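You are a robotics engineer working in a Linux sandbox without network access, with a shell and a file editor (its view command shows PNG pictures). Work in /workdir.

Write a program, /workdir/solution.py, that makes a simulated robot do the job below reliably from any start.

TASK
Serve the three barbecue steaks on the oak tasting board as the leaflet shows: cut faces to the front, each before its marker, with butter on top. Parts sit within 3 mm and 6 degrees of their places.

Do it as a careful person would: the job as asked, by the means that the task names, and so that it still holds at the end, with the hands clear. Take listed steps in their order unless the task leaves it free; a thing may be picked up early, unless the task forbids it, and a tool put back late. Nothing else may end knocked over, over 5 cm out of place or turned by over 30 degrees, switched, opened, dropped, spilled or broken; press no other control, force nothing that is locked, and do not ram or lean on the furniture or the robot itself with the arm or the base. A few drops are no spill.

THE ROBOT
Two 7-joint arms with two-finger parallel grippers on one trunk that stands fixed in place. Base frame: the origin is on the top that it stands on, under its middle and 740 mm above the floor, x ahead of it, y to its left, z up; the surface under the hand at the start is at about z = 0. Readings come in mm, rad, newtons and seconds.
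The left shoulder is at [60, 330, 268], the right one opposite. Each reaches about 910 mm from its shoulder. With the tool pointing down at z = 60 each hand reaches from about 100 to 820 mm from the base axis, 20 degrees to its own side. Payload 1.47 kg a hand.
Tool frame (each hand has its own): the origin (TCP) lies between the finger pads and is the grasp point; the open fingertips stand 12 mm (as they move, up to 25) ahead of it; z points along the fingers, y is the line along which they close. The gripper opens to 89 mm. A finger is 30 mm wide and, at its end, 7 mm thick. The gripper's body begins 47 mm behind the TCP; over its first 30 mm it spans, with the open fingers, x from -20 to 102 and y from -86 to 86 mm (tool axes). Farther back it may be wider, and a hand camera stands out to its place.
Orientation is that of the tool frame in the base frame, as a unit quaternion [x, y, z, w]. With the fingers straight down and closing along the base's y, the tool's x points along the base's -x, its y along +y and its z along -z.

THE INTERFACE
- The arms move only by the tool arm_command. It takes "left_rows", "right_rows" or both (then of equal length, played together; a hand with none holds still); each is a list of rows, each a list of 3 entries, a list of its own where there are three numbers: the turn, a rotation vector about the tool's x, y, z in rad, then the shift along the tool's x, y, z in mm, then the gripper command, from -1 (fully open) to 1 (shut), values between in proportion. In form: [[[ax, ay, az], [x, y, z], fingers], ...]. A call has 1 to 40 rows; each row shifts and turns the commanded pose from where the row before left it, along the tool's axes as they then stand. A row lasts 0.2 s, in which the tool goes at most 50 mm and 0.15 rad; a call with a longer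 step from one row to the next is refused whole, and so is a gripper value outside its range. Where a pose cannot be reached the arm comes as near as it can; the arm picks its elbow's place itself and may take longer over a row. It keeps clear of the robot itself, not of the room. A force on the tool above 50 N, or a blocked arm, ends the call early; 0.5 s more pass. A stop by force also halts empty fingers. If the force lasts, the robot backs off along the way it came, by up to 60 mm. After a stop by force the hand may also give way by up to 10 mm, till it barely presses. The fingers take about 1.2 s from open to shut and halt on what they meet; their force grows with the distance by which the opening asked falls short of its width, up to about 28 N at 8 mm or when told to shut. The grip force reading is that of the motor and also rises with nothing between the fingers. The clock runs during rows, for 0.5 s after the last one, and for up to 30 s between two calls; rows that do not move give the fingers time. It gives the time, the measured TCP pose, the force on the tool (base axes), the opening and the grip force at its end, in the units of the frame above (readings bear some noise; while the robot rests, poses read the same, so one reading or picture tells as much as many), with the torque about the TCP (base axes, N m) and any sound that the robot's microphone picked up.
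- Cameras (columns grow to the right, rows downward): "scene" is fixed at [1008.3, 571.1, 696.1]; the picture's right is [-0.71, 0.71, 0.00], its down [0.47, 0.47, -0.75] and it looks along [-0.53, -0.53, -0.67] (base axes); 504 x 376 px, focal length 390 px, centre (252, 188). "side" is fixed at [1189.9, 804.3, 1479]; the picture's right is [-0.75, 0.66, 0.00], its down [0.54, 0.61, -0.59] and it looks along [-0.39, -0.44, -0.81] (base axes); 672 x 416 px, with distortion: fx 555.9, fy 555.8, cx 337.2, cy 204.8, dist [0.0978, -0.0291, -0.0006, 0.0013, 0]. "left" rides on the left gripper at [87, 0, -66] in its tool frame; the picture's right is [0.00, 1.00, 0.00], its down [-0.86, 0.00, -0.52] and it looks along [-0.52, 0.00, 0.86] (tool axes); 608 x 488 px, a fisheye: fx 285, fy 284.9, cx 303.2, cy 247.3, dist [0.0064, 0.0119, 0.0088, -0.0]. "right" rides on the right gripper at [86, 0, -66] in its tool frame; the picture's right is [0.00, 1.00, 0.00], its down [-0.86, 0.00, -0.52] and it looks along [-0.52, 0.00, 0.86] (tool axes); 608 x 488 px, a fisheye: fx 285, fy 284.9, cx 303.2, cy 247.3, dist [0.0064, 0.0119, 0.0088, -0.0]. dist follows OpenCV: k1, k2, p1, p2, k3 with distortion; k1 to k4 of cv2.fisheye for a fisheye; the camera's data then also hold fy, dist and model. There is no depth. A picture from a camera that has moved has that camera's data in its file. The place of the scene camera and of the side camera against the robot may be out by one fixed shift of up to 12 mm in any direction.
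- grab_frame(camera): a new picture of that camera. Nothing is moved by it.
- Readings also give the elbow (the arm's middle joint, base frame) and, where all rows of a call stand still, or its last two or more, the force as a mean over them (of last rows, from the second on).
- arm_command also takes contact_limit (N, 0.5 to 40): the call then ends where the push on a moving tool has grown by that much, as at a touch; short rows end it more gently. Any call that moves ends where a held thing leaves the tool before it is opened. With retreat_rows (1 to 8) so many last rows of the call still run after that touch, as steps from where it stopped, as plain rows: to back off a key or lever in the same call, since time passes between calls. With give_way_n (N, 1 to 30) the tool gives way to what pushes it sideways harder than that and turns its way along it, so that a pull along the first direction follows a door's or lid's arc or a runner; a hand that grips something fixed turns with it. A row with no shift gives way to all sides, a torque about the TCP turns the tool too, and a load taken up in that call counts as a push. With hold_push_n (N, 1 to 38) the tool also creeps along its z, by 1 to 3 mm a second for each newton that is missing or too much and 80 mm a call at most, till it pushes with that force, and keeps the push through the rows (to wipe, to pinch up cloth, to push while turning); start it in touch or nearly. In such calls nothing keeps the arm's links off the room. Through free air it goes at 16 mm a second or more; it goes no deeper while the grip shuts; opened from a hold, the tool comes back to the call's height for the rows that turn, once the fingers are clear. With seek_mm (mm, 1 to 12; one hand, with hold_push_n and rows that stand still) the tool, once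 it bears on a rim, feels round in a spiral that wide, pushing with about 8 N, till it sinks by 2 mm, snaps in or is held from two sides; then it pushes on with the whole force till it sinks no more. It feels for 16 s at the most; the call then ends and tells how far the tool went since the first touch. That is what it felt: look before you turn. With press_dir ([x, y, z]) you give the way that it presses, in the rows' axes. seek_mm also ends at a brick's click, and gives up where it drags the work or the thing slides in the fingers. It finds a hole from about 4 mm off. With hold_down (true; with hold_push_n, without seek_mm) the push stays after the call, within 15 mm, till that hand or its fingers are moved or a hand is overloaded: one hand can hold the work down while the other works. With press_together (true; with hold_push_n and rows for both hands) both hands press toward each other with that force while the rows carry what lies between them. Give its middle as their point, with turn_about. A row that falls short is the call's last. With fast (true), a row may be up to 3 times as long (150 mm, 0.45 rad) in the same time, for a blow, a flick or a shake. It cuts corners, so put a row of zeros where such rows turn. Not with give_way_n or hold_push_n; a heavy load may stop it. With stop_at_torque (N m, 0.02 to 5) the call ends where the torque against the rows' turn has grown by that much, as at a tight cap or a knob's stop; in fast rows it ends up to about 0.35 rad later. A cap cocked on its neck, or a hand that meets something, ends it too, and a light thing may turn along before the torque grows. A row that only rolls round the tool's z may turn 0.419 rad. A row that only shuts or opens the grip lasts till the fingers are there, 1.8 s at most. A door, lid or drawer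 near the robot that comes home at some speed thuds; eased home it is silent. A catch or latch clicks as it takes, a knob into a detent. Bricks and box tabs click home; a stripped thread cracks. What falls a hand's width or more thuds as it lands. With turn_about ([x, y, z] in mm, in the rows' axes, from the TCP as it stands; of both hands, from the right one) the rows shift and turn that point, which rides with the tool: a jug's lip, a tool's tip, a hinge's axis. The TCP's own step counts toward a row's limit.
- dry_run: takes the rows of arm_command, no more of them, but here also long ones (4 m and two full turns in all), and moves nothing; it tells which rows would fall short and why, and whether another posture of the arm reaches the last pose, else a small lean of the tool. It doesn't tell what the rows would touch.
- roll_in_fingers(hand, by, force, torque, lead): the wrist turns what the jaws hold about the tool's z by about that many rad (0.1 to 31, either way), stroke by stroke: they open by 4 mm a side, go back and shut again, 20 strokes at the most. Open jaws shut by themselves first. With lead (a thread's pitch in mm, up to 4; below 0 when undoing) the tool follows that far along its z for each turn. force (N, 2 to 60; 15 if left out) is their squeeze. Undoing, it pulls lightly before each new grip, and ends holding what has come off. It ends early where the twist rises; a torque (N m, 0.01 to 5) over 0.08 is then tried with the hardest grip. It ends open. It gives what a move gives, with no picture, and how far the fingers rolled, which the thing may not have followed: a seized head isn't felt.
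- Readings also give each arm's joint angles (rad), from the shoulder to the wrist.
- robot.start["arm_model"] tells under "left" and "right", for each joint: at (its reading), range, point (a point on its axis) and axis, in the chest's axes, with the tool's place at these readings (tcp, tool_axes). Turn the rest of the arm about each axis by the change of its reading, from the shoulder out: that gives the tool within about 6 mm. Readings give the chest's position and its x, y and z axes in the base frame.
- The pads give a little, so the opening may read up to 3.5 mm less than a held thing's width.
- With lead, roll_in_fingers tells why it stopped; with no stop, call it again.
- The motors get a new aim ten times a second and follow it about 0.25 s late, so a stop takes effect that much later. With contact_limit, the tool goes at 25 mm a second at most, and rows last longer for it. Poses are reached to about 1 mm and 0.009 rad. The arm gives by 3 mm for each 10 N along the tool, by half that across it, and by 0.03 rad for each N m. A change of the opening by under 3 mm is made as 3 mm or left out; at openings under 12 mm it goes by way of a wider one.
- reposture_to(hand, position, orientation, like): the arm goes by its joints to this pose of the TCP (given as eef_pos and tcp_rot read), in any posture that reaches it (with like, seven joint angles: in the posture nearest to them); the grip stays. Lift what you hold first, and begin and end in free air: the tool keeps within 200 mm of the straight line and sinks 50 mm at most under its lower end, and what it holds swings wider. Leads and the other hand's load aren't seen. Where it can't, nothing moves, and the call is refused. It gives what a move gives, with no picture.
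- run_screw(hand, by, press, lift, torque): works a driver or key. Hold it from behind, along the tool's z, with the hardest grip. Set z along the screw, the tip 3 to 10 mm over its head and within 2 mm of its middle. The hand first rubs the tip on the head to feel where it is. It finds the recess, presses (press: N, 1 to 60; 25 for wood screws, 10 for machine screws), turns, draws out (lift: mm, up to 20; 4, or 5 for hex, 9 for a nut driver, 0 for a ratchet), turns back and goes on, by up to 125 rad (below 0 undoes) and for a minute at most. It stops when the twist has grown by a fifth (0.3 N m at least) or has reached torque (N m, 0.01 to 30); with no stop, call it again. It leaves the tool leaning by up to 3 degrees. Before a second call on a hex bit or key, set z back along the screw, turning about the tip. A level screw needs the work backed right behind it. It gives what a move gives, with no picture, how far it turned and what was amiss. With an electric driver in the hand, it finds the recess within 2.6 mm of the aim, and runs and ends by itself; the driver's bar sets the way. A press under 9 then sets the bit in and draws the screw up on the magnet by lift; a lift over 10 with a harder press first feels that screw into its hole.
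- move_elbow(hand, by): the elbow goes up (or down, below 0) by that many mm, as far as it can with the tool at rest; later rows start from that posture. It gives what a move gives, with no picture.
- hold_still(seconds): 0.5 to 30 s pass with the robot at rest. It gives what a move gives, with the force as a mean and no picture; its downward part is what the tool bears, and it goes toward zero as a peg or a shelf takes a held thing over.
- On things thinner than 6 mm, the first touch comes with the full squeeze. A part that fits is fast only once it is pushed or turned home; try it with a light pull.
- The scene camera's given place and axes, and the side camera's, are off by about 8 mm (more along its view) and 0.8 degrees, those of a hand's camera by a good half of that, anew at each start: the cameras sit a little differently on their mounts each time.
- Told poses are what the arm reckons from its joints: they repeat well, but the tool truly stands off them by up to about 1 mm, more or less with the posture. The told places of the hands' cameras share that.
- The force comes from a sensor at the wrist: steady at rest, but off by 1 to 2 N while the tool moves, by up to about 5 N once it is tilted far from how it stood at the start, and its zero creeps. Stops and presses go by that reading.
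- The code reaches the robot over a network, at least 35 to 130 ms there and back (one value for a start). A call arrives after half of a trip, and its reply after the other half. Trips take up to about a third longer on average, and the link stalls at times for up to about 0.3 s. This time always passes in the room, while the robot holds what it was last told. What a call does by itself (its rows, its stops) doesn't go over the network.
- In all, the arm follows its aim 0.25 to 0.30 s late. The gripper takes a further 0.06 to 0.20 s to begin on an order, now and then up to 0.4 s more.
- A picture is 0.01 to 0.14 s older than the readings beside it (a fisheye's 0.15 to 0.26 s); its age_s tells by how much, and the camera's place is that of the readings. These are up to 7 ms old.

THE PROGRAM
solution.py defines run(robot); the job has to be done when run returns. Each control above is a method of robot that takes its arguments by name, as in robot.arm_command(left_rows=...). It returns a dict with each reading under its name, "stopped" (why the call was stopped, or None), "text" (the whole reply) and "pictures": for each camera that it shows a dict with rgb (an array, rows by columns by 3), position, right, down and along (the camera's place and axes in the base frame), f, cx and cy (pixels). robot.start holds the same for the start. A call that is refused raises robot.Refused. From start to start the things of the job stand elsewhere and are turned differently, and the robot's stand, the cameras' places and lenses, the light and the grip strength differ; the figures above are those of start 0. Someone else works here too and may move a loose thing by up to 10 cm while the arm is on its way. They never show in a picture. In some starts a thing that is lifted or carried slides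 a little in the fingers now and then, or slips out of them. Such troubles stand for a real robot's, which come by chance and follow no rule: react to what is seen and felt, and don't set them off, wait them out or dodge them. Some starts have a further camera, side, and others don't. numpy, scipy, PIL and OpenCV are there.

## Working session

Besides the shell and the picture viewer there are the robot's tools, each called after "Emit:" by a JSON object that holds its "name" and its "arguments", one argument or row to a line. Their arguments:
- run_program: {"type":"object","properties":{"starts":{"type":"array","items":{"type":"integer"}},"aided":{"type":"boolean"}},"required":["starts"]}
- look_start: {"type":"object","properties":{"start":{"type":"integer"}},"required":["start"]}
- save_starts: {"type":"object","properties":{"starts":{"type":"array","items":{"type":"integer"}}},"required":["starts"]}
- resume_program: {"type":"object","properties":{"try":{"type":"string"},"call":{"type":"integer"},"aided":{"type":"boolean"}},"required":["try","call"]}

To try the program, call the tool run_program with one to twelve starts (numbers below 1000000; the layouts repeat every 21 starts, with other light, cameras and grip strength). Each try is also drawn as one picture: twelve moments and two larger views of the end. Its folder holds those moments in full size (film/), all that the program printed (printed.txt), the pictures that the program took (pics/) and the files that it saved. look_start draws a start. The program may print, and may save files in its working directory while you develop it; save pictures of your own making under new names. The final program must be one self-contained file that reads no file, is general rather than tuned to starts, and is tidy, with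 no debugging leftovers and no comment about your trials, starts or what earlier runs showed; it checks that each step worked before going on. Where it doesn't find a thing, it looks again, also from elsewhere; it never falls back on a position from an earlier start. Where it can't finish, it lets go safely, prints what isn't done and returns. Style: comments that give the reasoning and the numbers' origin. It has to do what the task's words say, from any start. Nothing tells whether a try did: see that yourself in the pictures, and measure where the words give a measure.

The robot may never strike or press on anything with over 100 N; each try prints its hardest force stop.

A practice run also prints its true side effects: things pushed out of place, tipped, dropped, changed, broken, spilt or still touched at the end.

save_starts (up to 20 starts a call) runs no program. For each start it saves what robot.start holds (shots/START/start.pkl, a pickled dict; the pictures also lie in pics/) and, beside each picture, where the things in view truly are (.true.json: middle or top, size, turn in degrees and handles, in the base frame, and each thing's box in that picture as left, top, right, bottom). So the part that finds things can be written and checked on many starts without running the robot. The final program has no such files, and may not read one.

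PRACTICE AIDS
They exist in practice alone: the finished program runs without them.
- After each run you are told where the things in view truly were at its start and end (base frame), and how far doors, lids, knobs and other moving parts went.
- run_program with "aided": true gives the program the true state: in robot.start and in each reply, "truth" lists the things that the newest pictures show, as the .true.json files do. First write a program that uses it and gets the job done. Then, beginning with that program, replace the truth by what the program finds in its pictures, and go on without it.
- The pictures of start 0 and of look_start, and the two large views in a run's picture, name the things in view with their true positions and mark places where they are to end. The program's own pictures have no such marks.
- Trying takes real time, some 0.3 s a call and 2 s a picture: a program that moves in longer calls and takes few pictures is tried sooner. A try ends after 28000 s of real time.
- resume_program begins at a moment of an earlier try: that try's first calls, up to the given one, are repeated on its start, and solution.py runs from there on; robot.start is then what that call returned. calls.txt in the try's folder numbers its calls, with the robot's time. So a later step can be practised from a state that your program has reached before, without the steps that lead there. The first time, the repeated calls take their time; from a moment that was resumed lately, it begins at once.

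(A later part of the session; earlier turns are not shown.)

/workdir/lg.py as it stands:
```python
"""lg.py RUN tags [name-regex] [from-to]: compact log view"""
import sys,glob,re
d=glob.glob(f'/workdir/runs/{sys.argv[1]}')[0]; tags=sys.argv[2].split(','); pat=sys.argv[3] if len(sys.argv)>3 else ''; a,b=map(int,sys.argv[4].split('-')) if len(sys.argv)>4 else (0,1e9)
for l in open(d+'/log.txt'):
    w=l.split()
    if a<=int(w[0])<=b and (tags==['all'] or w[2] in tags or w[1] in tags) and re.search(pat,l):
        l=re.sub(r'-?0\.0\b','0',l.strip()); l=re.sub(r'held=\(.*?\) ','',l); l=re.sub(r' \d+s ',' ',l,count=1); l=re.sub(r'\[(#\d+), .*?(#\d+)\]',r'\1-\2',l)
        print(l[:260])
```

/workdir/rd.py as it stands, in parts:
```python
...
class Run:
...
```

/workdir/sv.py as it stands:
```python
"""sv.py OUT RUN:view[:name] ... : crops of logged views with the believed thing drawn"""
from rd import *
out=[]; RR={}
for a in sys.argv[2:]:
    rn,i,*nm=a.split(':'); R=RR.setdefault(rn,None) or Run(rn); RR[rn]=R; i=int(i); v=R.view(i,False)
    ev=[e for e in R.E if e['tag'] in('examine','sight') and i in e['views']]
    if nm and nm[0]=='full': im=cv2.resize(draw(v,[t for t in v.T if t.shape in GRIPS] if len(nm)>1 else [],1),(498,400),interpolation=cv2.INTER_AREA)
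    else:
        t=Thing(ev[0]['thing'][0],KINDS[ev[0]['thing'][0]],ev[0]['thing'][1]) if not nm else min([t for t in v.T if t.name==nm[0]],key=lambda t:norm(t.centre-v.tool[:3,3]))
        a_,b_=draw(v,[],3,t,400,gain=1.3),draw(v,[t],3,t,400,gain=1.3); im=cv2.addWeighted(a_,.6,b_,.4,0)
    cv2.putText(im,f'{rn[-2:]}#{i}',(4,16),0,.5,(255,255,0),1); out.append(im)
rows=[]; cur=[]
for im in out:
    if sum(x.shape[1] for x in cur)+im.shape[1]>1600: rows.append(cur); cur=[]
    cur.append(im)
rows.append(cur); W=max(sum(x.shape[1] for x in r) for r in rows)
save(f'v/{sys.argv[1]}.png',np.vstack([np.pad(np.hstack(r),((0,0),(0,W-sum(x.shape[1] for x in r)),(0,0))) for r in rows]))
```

View /workdir/v/a1.png

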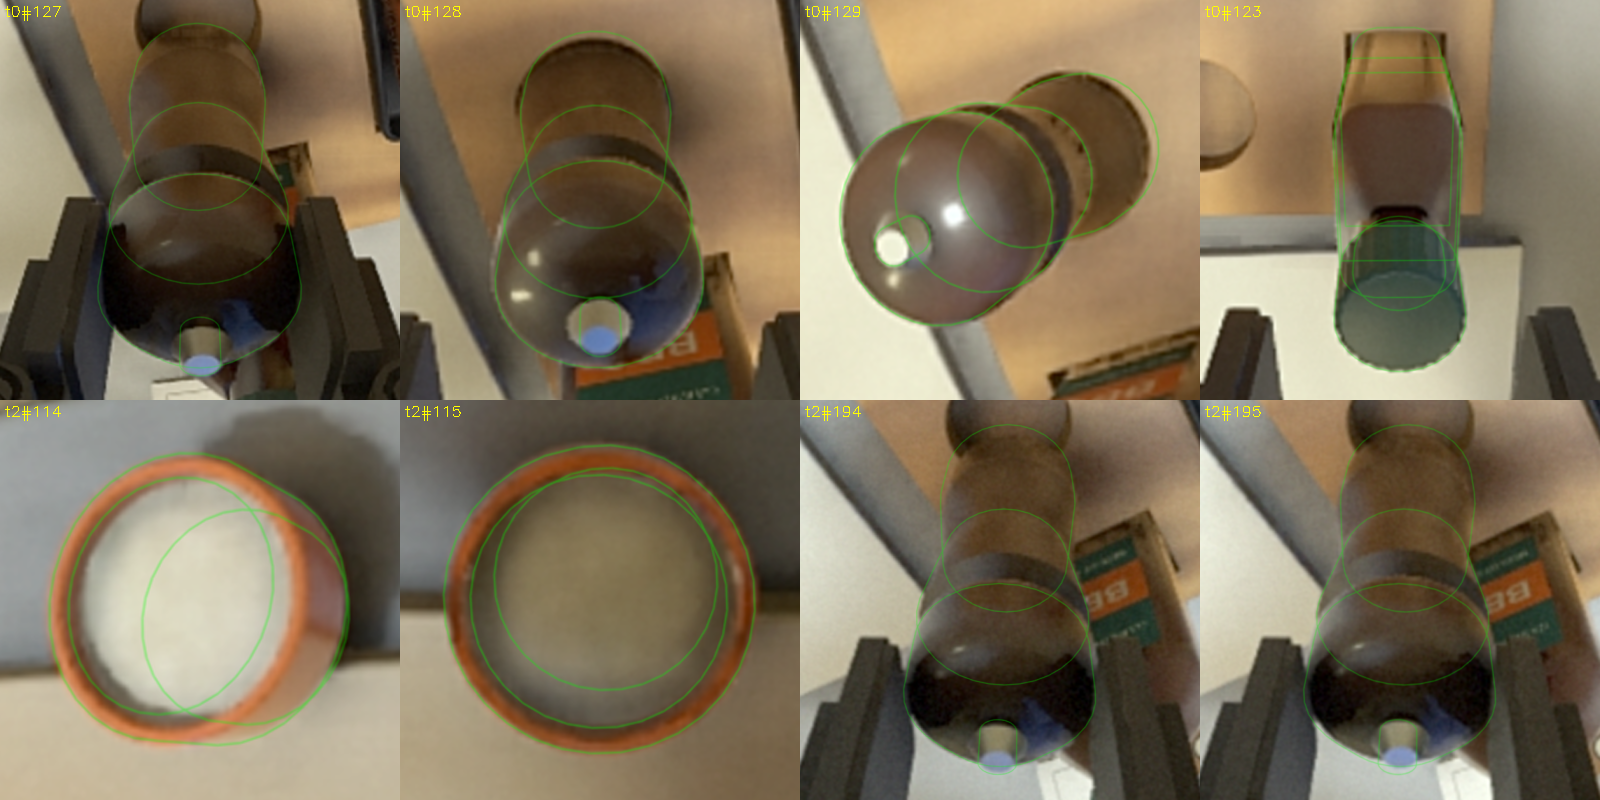

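```bash
cd /workdir && python - <<'EOF'
from rd import *
for rn,cs in (('015_start2',(1307,1308,959,960,961,974)),('015_start0',(162,163,164,707,708))):
    R=Run(rn)
    for c in cs:
        n,kw,rep=R.C[c-1]; h='left' if 'left_rows' in kw else 'right'; prev=R.C[c-2][2]
        print(c,len(kw[h+'_rows']),kw.get('contact_limit'),'d',np.array(rep[h+'_eef_pos'])-prev[h+'_eef_pos'],'dt %.1f'%(rep['time_s']-prev['time_s']),rep[h+'_wrist_force'],rep[h+'_moment'],rep[h+'_opening'],'|',rep['text'].split('\n')[0][:330])
EOF
```

```text
1307 20 3 d [ 0.1  0.  -6.5] dt 2.0 [0.4, -0.2, 0.4] [0.0, 0.03, -0.02] 22.8 | time_s: 2119.6
1308 23 7 d [ 0.5 -0.1 -0.5] dt 1.9 [0.6, 0.1, 0.1] [0.01, 0.06, -0.03] 22.8 | time_s: 2121.5
959 15 3 d [ 0.5 -0.2 -5.6] dt 1.9 [-0.2, -0.4, 0.3] [0.03, -0.11, -0.01] 37.4 | time_s: 1475.6
960 16 7 d [0.5 0.3 0. ] dt 2.0 [-0.2, -0.6, 1.2] [0.05, -0.05, 0.0] 37.4 | time_s: 1477.6
961 3 None d [-2.2  2.2  1.2] dt 17.2 [-1.5, -1.1, 5.5] [0.0, 0.05, 0.02] 36.8 | time_s: 1494.8
974 3 None d [5.5 7.6 1.8] dt 10.6 [-0.3, -0.4, 0.9] [0.04, -0.01, 0.0] 30.1 | time_s: 1520.5
162 10 3 d [ 0.  -0.5 -1.6] dt 1.3 [-1.9, 1.0, -2.1] [0.01, 0.03, -0.05] 58.0 | time_s: 260.0
163 13 7 d [0. 0. 0.] dt 1.5 [-2.3, 1.6, -2.2] [0.05, 0.0, -0.06] 58.0 | time_s: 261.5
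164 3 None d [ -3.  -10.2  -7.5] dt 11.0 [-0.8, -0.3, 0.0] [0.02, -0.09, -0.02] 47.6 | time_s: 272.5
707 16 3 d [  0.3   0.2 -18.4] dt 3.6 [-0.3, 0.0, -1.8] [-0.03, -0.11, 0.01] 32.0 | time_s: 1037.7
708 5 7 d [ 0.  -0.2  0. ] dt 1.5 [-0.4, 0.0, -1.5] [0.02, -0.08, 0.02] 32.0 | time_s: 1039.2
```

```bash
cd /workdir && python - <<'EOF'
from rd import *
for rn,cs in (('015_start2',(1307,1308,961,974)),('015_start0',(164,))):
    R=Run(rn)
    for c in cs:
        n,kw,rep=R.C[c-1]
        print(c,rep['stopped'],[l[:300] for l in rep['text'].split('\n') if not l.startswith(('left_','right_','chest','time_s'))][:4])
R=Run('015_start2')
for e in R.E:
    if e['call'] in (356,359,399) and e['tag']!='flecks': print(e['call'],e['tag'],[(t['centre'],t['tilt']) for t in e['truth'] if 'butter' in t['name']])
for c in range(354,358):
    n,kw,rep=R.C[c-1]; print(c,n,len(kw.get('left_rows',[])),rep['time_s'],rep['left_eef_pos'],rep['left_opening'],rep['left_finger_force'])
print(np.array([np.r_[r[0],r[1]] for r in R.C[355][1]['left_rows']]))
EOF
python lg.py 015_start2 examine,trouble,felt,pressed,sought,REPLY,grip,route 'steak|butter|REPLY' 1900-2200 | sed 's/ names=.*//; s/thing=//' | cut -c1-200
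```

```text
1307 stopped in row 7 (left hand): the force on the tool changed by as much as was asked; the commanded pose now lies on the row's line, as far along as the tool got ["left joints allow a turn about the tool's z of: [3.142, -3.142]", "stopped in row 7 (left hand): the force on the tool changed by as much as was asked; the commanded pose now lies on the row's line, as far along as the tool got"]
1308 stopped in row 6 (left hand): the force on the tool changed by as much as was asked; the commanded pose now lies on the row's line, as far along as the tool got ["left joints allow a turn about the tool's z of: [3.142, -3.142]", "stopped in row 6 (left hand): the force on the tool changed by as much as was asked; the commanded pose now lies on the row's line, as far along as the tool got"]
961 None ["left joints allow a turn about the tool's z of: [2.967, -2.967]", 'the left tool went since the first touch: [-1.6, 2.6, 1.1]']
974 stopped in row 3 (left hand): the held thing left the tool; the commanded pose is now the measured one ["left joints allow a turn about the tool's z of: [2.967, -2.967]", 'the left tool went since the first touch: [5.8, 6.9, 1.8]', 'stopped in row 3 (left hand): the held thing left the tool; the commanded pose is now the measured one']
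164 stopped in row 3 (right hand): the held thing left the tool; the commanded pose is now the measured one ["right joints allow a turn about the tool's z of: [2.793, -4.363]", 'the right tool went since the first touch: [-3.0, -10.3, -7.5]', 'stopped in row 3 (right hand): the held thing left the tool; the commanded pose is now the measured one']
356 trouble [([464.0, 80.0, 29.0], 0), ([465.0, -128.0, 55.0], 0), ([692.0, 330.0, 12.0], 35)]
359 trouble [([464.0, 80.0, 29.0], 0), ([465.0, -128.0, 55.0], 0), ([692.0, 330.0, 12.0], 35)]
399 board [([464.0, 80.0, 29.0], 0), ([465.0, -128.0, 55.0], 0), ([692.0, 330.0, 12.0], 35)]
399 examine [([464.0, 80.0, 29.0], 0), ([465.0, -128.0, 55.0], 0), ([692.0, 330.0, 12.0], 35)]
399 route [([464.0, 80.0, 29.0], 0), ([465.0, -128.0, 55.0], 0), ([692.0, 330.0, 12.0], 35)]
354 arm_command 3 543.8 [488.4, 223.1, 36.6] 22.4 5.8
355 arm_command 5 545.4 [488.9, 224.0, 56.6] 22.4 6.2
356 arm_command 18 548.4 [461.7, 6.5, 94.1] 19.6 0.1
357 hold_still 0 549.5 [461.7, 6.1, 94.5] 19.6 0.2
[[  0.     0.     0.    -0.     0.    -0.75]
 [ -0.     0.    -0.    -0.01   0.    -1.5 ]
 [ -0.     0.    -0.    -0.     0.    -0.75]
 [ -0.    -0.    -0.01   7.69   5.22  -0.03]
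 [ -0.    -0.    -0.02  14.05   9.81  -4.86]
 [ -0.    -0.    -0.04  21.89  16.03  -3.96]
 [ -0.    -0.    -0.04  21.9   17.26  -0.09]
 [ -0.    -0.    -0.04  21.13  17.97  -2.56]
 [ -0.    -0.    -0.03  15.5   14.25 -16.73]
 [ -0.    -0.    -0.03  18.72  18.14  -6.51]
 [ -0.    -0.    -0.04  19.35  20.05  -0.57]
 [ -0.    -0.    -0.04  18.61  20.76  -0.07]
 [ -0.    -0.    -0.04  17.84  21.43  -0.01]
 [ -0.    -0.    -0.02  11.36  14.72  -0.06]
 [  0.    -0.    -0.01   5.5    7.5   -0.04]
 [  0.    -0.    -0.     0.     0.     0.7 ]
 [ -0.    -0.    -0.     0.01   0.     1.39]
 [ -0.    -0.    -0.     0.     0.     0.7 ]]
2037 examine rare steak@([470.7 -128.4 22.1][-10.8 10.3 93.1]) marks=[0.58, 0.60] odds=[1.02, 0.87, 0.88] change=[1.74, 13.50] at=([-124.3 10.5 22.0][0 13.4 1.2]) views=#455-#457
2037 route butter@([465.3 -127.8 48.7][-0.1 -0.1 47.2]) cost=1.51 arm=right tool=([465.2 -127.8 80.1][172.9 49.9 0.1]) to=([530 -290 40.2][180 0 0]) width=24 direct=False
2043 examine butter@([465.4 -127.8 48.8][0 0 48.2]) marks=[1.06] odds=[2.10, 1.06] change=[0.19, 0.16] at=([-123.6 16.1 48.5][0 0 -44.2]) views=#458-#459
2043 route butter@([465.4 -127.8 48.8][0 0 48.2]) cost=1.50 arm=right tool=([465.4 -127.8 80.2][177.7 28.4 0]) to=([530 -290 40.2][180 0 0]) width=24 direct=False
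2046 grip butter@([465.4 -127.8 48.8][0 0 48.2]) miss=[-0.3 -0.1 -0.2] opening=22.80 squeeze=3.70 force=[0.6 -0.2 -0.5]
2048 REPLY stopped in row 14 (right hand): the held thing left the tool; the commanded pose is now the measured one []
2048 trouble text=the right arm stopped in row 14 (right hand): the held thing left the tool; the commanded pose is now the measured one opening=21.30 butter@([516.1 -290 23.9][0 0 90.3])
2051 trouble text=the butter slipped out of the fingers
2078 route rare steak@([470.2 -128.1 22.2][-11.0 10.4 93.1]) cost=1.93 arm=right tool=([469.6 -118.1 64.0][166.5 5.2 0.5]) to=([468.6 -125.8 63.2][179.9 3.7 0.1]) width=44 direct=True
2084 examine rare steak@([471.1 -126.2 21.4][-5.5 2.5 92.9]) marks=[0.74] odds=[1.55, 0.81] change=[0.33, 8.52] at=([-122.4 10.2 21.3][-1.8 5.1 0.6]) views=#468-#469
2084 route rare steak@([471.1 -126.2 21.4][-5.5 2.5 92.9]) cost=-0.81 arm=right tool=([469.7 -122.9 60.2][174.9 4.5 2.9]) to=([469.2 -125.9 59.0][-179.9 -3.6 -0.1]) width=44 direct=True
2092 grip rare steak@([471.1 -126.2 21.4][-5.5 2.5 92.9]) miss=[0 -0.4 0] opening=43.80 squeeze=6.30 force=[0.1 0.3 0.4]
2106 examine rare steak@([468.7 -124.9 19.9][0 0 91.7]) marks=[0.64] odds=[0.39, 1.63] change=[1.26, 0.66] at=([-120.8 12.4 20][0 0.2 -0.6]) views=#471-#472
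2106 route butter@([514.1 -286.3 8.8][0 0 106.0]) cost=0.53 arm=right tool=([514.1 -286.3 36.2][180 1.6 0]) to=([464.2 -126.4 75.8][-172.7 -50.1 0]) width=24 direct=True
2118 examine butter@([513.8 -286.7 8.8][0 0 87.3]) marks=[0.86, 0.87] odds=[2.10, 1.13] change=[0.49, 0.00] at=([-284.3 -26.0 9.4][0 0.2 -5.1]) views=#473-#474
2118 route butter@([513.8 -286.7 8.8][0 0 87.3]) cost=-0.97 arm=right tool=([513.8 -286.7 36.2][179.9 -4.3 0]) to=([464.2 -126.4 75.8][-172.7 -50.1 0]) width=24 direct=True
2125 grip butter@([513.8 -286.7 8.8][0 0 87.3]) miss=[0.4 0.9 0.4] opening=22.80 squeeze=3.30 force=[0.4 0.2 -0.6]
2139 examine butter@([466.1 -125.4 48.8][0 0 122.4]) marks=[1.05] odds=[1.03, 2.15] change=[1.95, 0.02] at=([-121.4 15.2 48.5][0 0 30.1]) views=#476-#477
```

```bash
cd /workdir && python lg.py 015_start2 examine,find mill 975-1100 | sed 's/ names=.*//; s/thing=//' | cut -c1-220; python sv.py a2 015_start2:196:full 015_start2:197:full 015_start2:198:full:a 015_start2:204:full:a 015_start2:205:full:a 015_start2:206:full:a
```

```text
999 find found=[horseradish dip@([685.3 -409.1 6.4][13.6 22.3 73.1])] lost=[mill] views=#196-#199
1012 find found=[mill@([470 120.3 8.1][-0.1 0 92.8])] lost=[] views=#200-#203
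1040 examine mill@([470.1 120 7.7][-0.2 0.1 92.7]) marks=[0.28] odds=[-0.04, -0.38, 0.33] change=[0.67, 0.00] at=([123.5 0.6 8.0][0 0 0]) views=#208-#210
1052 find found=[mill@([469.9 119.8 7.7][-0.2 0.1 92.7])] lost=[] views=#211-#214
1083 examine mill@([469.9 120 8.1][-0.1 0.1 92.7]) marks=[0.27] odds=[0.02, -0.47, 0.42] change=[0.27, 0.00] at=([123.6 0.8 8.0][0 0 0]) views=#219-#221
1095 find found=[mill@([470.2 120 8.1][-0.1 0.1 92.7])] lost=[] views=#222-#225
```

View /workdir/v/a2.png

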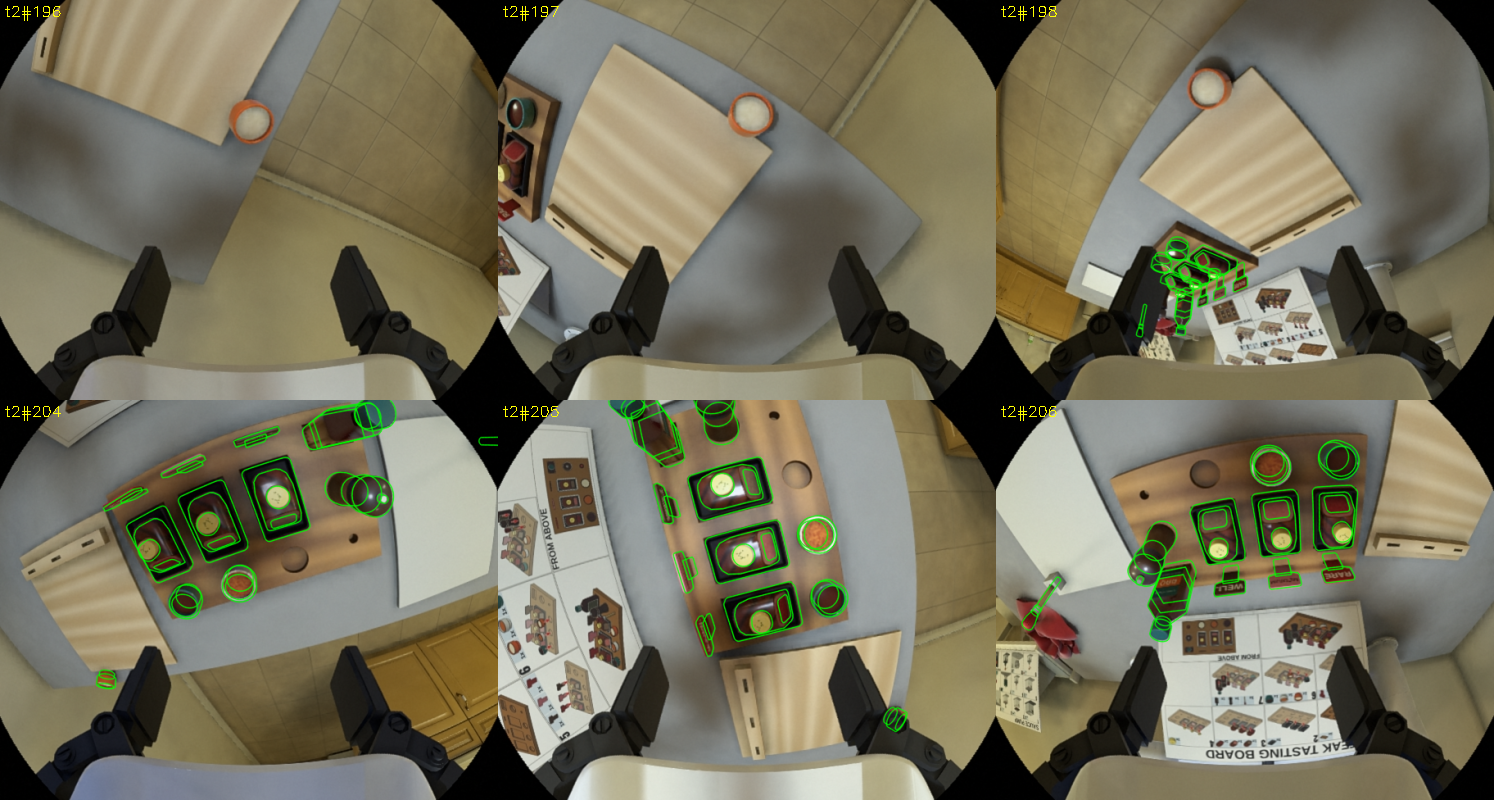

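```bash
cd /workdir && ls && wc -l src/*.py && cat src/a_base.py src/b_shapes.py
```

```text
build.py
cal1.py
cal2.py
colfit.py
d1.py
devlib.py
devtail.py
dv.py
e1.py
e2.py
e3.py
e4.py
ed.py
kin.py
lg.py
mock.py
mot.py
pics
rd.py
runs
s1.py
shapefit.py
shots
solution.py
src
start0
sv.py
t1.py
t10.py
t11.py
t12.py
t13.py
t14.py
t15.py
t2.py
t20.py
t21.py
t22.py
t23.py
t24.py
t3.py
t30.py
t31.py
t32.py
t4.py
t5.py
t6.py
t7.py
t8.py
t9.py
v
   87 src/a_base.py
   70 src/a_colours.py
  243 src/b_shapes.py
  230 src/c_vision.py
  224 src/d_arm.py
  240 src/e_search.py
  215 src/f_plan.py
  245 src/g_scout.py
  293 src/h_cook.py
 1847 total
"""Serve three steaks on the oak tasting board as its leaflet shows.

Lengths are in mm, forces in N. A pose is a 4 x 4 matrix, in the base frame unless said otherwise.
"""
import itertools
from functools import lru_cache
from math import atan2, ceil, cos, degrees, pi, radians, sin

import cv2
import numpy as np
from numpy.linalg import inv, norm
from scipy.ndimage import binary_opening, gaussian_filter, gaussian_filter1d, label, maximum_filter
from scipy.optimize import least_squares
from scipy.spatial import ConvexHull
from scipy.spatial.distance import cdist
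from scipy.spatial.transform import Rotation


class Trouble(Exception):
    """A step did not work out; the text says how."""


class Stuck(Trouble):
    """A step cannot work out as things lie now."""


# ---------------------------------------------------------------- poses

X, Y, Z = np.eye(3)


def shift(x=0.0, y=0.0, z=0.0):
    pose = np.eye(4)
    pose[:3, 3] = x, y, z
    return pose


def turn(vector):
    pose = np.eye(4)
    pose[:3, :3] = cv2.Rodrigues(np.array(vector, float))[0]
    return pose


def about(axis, angle):
    """A turn by an angle in degrees."""
    return turn(np.asarray(axis) * radians(angle))


def turn_of(pose):
    return Rotation.from_matrix(pose[:3, :3]).as_rotvec()


def moved(pose, points):
    return np.asarray(points) @ pose[:3, :3].T + pose[:3, 3]


def gap(a, b):
    """Distance and angle in degrees between two poses."""
    cosine = (np.sum(a[:3, :3] * b[:3, :3]) - 1) / 2
    return norm(a[:3, 3] - b[:3, 3]), degrees(np.arccos(np.clip(cosine, -1, 1)))


def between(a, b, share):
    step = inv(a) @ b
    return a @ shift(*step[:3, 3] * share) @ turn(turn_of(step) * share)


def swing(a, b):
    """The smallest turn, as a rotation vector, that takes direction a to direction b."""
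    axis = np.cross(a, b)
    return axis * atan2(norm(axis), a @ b) / max(norm(axis), 1e-9)


def lean(pose):
    """Degrees between a pose's z axis and the vertical."""
    return degrees(np.arccos(np.clip(pose[2, 2], -1, 1)))


def wrapped(angle):
    return (angle + pi) % (2 * pi) - pi


def unit(vectors):
    return vectors / np.maximum(norm(vectors, axis=-1, keepdims=True), 1e-9)


DOWN = np.diag([-1.0, 1.0, -1.0, 1.0])  # fingers down, closing along y, camera looking along +x


# ---------------------------------------------------------------- shapes

class Solid:
    """A convex piece of one colour. A patch is only colour on another piece and has no outline to trust."""

    def __init__(self, colour, *outlines, patch=False):
        self.colour, self.patch = COLOUR[colour], patch
        points = np.vstack(outlines)
        hull = ConvexHull(points)
        self.corners = points[hull.vertices]
        self.middle = (self.corners.min(0) + self.corners.max(0)) / 2
        self.radius = norm(self.corners - self.middle, axis=1).max()
        self.planes, plane_of = np.unique(hull.equations.round(5), axis=0, return_inverse=True)
        pairs = [(plane_of[i], plane_of[j], np.delete(hull.simplices[i], k))
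                 for i, others in enumerate(hull.neighbors) for k, j in enumerate(others)
                 if plane_of[i] < plane_of[j]]
        self.sides = np.array([pair[:2] for pair in pairs])
        self.edges = points[np.array([pair[2] for pair in pairs])]
        self.triangles = points[hull.simplices]

    def outside(self, points):
        """About how far points lie outside; negative within."""
        return (points @ self.planes[:, :3].T + self.planes[:, 3]).max(-1)

    def entry(self, eye, rays):
        """How far along each unit ray the piece begins; infinite for a miss."""
        slope = rays @ self.planes[:, :3].T
        crossing = -(self.planes[:, :3] @ eye + self.planes[:, 3]) / np.where(slope == 0, 1e-12, slope)
        near = np.where(slope < 0, crossing, -np.inf).max(1)
        far = np.where(slope >= 0, crossing, np.inf).min(1)
        return np.where((near < far) & (near > 0), near, np.inf)

    def outline(self, eye):
        """The edges between the faces that the eye sees and those that it does not."""
        seen = self.planes[:, :3] @ eye + self.planes[:, 3] > 0
        return self.edges[seen[self.sides[:, 0]] != seen[self.sides[:, 1]]]

    def creases(self, eye, up):
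        """The sharp edges that the eye sees between a top and a wall, and for each the way down the wall."""
        normals = self.planes[self.sides, :3]
        seen = np.sum(normals * unit(eye - self.edges[:, :1]), axis=2).min(1) > 0.15
        rise = (normals[:, 0] - normals[:, 1]) @ up
        sharp = seen & (np.sum(normals[:, 0] * normals[:, 1], axis=1) < 0.3) & (abs(rise) > 0.6)
        return self.edges[sharp], ((normals[:, 1] - normals[:, 0]) * np.sign(rise)[:, None])[sharp]

    def skin(self, spacing):
        """Points spread evenly over the surface."""
        a, b, c = self.triangles.transpose(1, 0, 2)
        area = np.cumsum(norm(np.cross(b - a, c - a), axis=1) / 2)
        count = ceil(area[-1] / spacing ** 2)
        pick = np.searchsorted(area, (np.arange(count) + 0.5) / count * area[-1])
        u, v = (np.arange(count) * np.array([[0.7549], [0.5698]]) + 0.5) % 1  # a low-discrepancy sequence
        u, v = np.where(u + v > 1, [1 - u, 1 - v], [u, v])
        return a[pick] + u[:, None] * (b - a)[pick] + v[:, None] * (c - a)[pick]


def circle(diameter, z, x=0, y=0):
    angles = np.arange(32) * pi / 16
    return np.c_[x + diameter / 2 * np.cos(angles), y + diameter / 2 * np.sin(angles), np.full(32, z)]


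def oblong(width, length, z, radius=0, x=0, y=0):
    """A rectangle with rounded corners, anticlockwise."""
    arc = np.linspace(0, pi / 2, 5 if radius else 1)
    return np.array([[x + sx * (width / 2 - radius) + radius * cos(a + k * pi / 2),
                      y + sy * (length / 2 - radius) + radius * sin(a + k * pi / 2), z]
                     for k, (sx, sy) in enumerate([(1, 1), (-1, 1), (-1, -1), (1, -1)]) for a in arc])


def block(colour, xs, ys, zs, **options):
    return Solid(colour, list(itertools.product(xs, ys, zs)), **options)


def turned(colour, *rings, **options):
    """A round piece from (z, diameter) pairs."""
    return Solid(colour, *[circle(diameter, z) for z, diameter in rings], **options)


def plate(colour, thickness, *levels):
    """A flat upright piece from (z, width) pairs."""
    return Solid(colour, *[oblong(width, thickness, z) for z, width in levels])


# Every shape has its origin in the middle of its foot, z up and its front toward -y. The sizes were
# measured by fitting these models to close pictures from the hand cameras.

def dish():
    return [Solid("iron", oblong(52.4, 86.2, 0, 4.5), oblong(56.1, 89.9, 1.2, 5.8), oblong(57.7, 91.5, 3.9, 5.8),
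                  oblong(57.7, 91.5, 17.4, 5.8), oblong(56.6, 90.4, 17.9, 5.3))]


def steak(core):
    def section(y, width, top, slant=0):
        side = width / 2
        half = [(side - 6, 0), (side - 1.8, 1.8), (side, 6), (side, top - 6), (side - 1.8, top - 1.8), (side - 6, top)]
        return np.array([[sign * x, y + slant * z, z] for x, z in half for sign in (1, -1)])

    face = section(-36.2, 43.6, 28.2, 0.73)
    inner = face.mean(0) + (face - face.mean(0)) * 0.72
    return [Solid("crust", face, section(15, 43.6, 28.2), section(28.8, 37.4, 27.4), section(34.4, 27, 25.7),
                  section(36.2, 19, 22.8)),
            Solid(core, inner, inner - 0.2 * Y, patch=True)]


def butter():
    return [turned("butter", (0, 23.7), (12, 23.7))]


def marker(colour):
    return [plate(colour, 3.9, (36.5, 23.6), (39.6, 42.5), (42.6, 45.6), (60.8, 45.6), (63, 43.6), (64, 39.2)),
            plate(colour, 3.9, (0, 19.8), (3, 23.6), (37, 23.6))]


def dip(cup, filling):
    return [turned(cup, (9.5, 36), (12.5, 43.8), (32, 43.8)), turned(cup, (0, 32.5), (1.8, 36), (9.5, 36)),
            turned(filling, (32, 36), (32.2, 36), patch=True)]


def bottle():
    return [Solid("sauce", oblong(47, 23, 0, 6), oblong(53, 29, 1.4, 8), oblong(55.4, 31.3, 4.7, 9),
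                  oblong(55.4, 31.3, 90.4, 9), circle(20, 113.5)),
            turned("sauce", (113.5, 20), (120.6, 20)), turned("teal", (120.6, 25.6), (138, 25.6)),
            block("label", (-21, 21), (-15.8, 15.8), (22, 82), patch=True),
            block("orange", (-21, 21), (-15.9, 15.9), (40, 62), patch=True)]


def mill():
    return [turned("walnut", (0, 37), (2.5, 41.8), (16.5, 41.8), (49, 32.9)),
            turned("walnut", (49, 32.9), (74, 39.8), (77, 26)),
            turned("walnut", (77, 26), (84, 38.4), (98.4, 38.4), (105.6, 23)), turned("walnut", (105.6, 7), (113.3, 7))]


def brush():
    return [turned("bristle", (97, 14.7), (114, 22), (125.5, 22.3), (129, 16.8)), turned("white", (83, 14.7), (97, 14.7)),
            turned("handle", (0, 8.5), (1.8, 11.8), (83, 11.8))]


def gripper(opening):
    """The hand in its tool frame: pads first, then links and body, last what its own camera never sees."""
    tip, inner = fingertip(opening), opening / 2
    pads, links = [], []
    for side in (1, -1):
        pads += [block("hand", (-15.5, 15.5), (side * inner, side * (inner + 7.5)), (tip - 9, tip)),
                 block("hand", (-15.5, 15.5), (side * inner, side * (inner + 14)), (tip - 46, tip - 8))]
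        corners = [(inner, tip - 40), (inner + 18, tip - 38), (inner + 44, tip - 66), (inner + 44, tip - 80),
                   (40, -100), (0, -60), (inner, tip - 52)]
        links.append(Solid("hand", [(x, side * y, z) for x in (-17, 17) for y, z in corners]))
    body = Solid("hand", oblong(42, 104, -48), oblong(76, 104, -85), oblong(76, 90, -140))
    stalk = Solid("hand", oblong(30, 24, -85, x=85), oblong(30, 24, -145, x=25))
    return pads + links + [body, stalk, block("hand", (73, 113), (-20, 20), (-96, -56)),
                           block("hand", (-54, 0), (-25, 25), (-115, -72)), turned("hand", (-300, 100), (-140, 100))]


def fingertip(opening):
    """How far the fingertips stand ahead of the tool's origin."""
    return np.sqrt(55 ** 2 - (opening / 2 - 9) ** 2) - 30


BOARD_TOP = 22
COLUMNS = (-122, -42, 38)
# Rims of the board's pockets, as they lie in its top; the front of the board is toward -y.
RIMS = [rim for x in COLUMNS for rim in (oblong(59.6, 93.6, BOARD_TOP, 0, x, 12), oblong(25.3, 5.3, BOARD_TOP, 0, x, 86),
                                         circle(37.7, BOARD_TOP, x, -74))]
RIMS += [oblong(57.7, 33.6, BOARD_TOP, 0, 124, 72), circle(43.6, BOARD_TOP, 124, 0), circle(13.6, BOARD_TOP, 124, -68)]


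class Shape:
    """Convex pieces in one frame, with points on their common surface."""

    def __init__(self, solids, rims=()):
        self.solids, self.rims = solids, rims
        self.bulk = [solid for solid in solids if not solid.patch]
        self.corners = np.vstack([solid.corners for solid in self.bulk])
        self.low, self.high = self.corners.min(0), self.corners.max(0)
        self.middle = (self.low + self.high) / 2
        self.radius = norm(self.corners - self.middle, axis=1).max()
        self.spacing = max(2.5, self.radius / 7)
        self.skin, self.normals, self.colours = self.sample(self.spacing)

    def sample(self, spacing):
        """Points on the surface with their normals and colours."""
        points = [solid.skin(spacing) for solid in self.bulk]
        normals = np.vstack([solid.planes[(p @ solid.planes[:, :3].T + solid.planes[:, 3]).argmax(1), :3]
                             for solid, p in zip(self.bulk, points)])
        colours = np.repeat([solid.colour for solid in self.bulk], [len(p) for p in points])
        points = np.vstack(points)
        for solid in self.solids:
            if solid.patch:
                colours[solid.outside(points) < 0.3] = solid.colour
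        bare = self.outside(points + 0.2 * normals) > 0
        return points[bare], normals[bare], colours[bare]

    def outside(self, points):
        return np.min([solid.outside(points) for solid in self.bulk], axis=0)


class Thing:
    """A rigid thing and where it is believed to be."""

    def __init__(self, name, shape, pose=None):
        self.name, self.shape, self.pose = name, shape, pose
        self.checked = False  # seen from close by since it was last touched

    @property
    def centre(self):
        return moved(self.pose, self.shape.middle)

    def outside(self, points):
        return self.shape.outside(moved(inv(self.pose), points))


@lru_cache(maxsize=None)
def hand_shape(opening, seen=False):
    return Shape(gripper(opening)[:7 if seen else None])


def slab(colour, outline, low, high):
    """A thing that is known only by its outline from above."""
    levels = [np.c_[outline[:, :2], np.full(len(outline), z)] for z in (low, high)]
    return Thing(colour, Shape([Solid(colour, *levels)]), np.eye(4))


def board():
    return [block("oak", (-165, 165), (-105, 105), (0, BOARD_TOP))]


def pine_tray():
    return [block("pine", (-119.4, 119.4), (-149.5, 149.5), (0, 8.8)), block("pine", (-110, 110), (103.3, 126.7), (8.8, 25))]


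def white_tray():
    return [block("tray", (-119.4, 119.4), (-149.5, 149.5), (0, 8.8)), block("tray", (64, 96), (89, 121), (8.8, 35))]


def leaflet():
    return [Solid("paper", oblong(420, 2, 0), oblong(420, 2, 283, y=147))]


# Points along the leaflet's top edge and the upper halves of its sides.
LEAFLET_EDGES = np.vstack([np.linspace((-210, 147, 283), (210, 147, 283), 43)]
                          + [np.linspace((x, 73, 141), (x, 147, 283), 16) for x in (-210, 210)])
```

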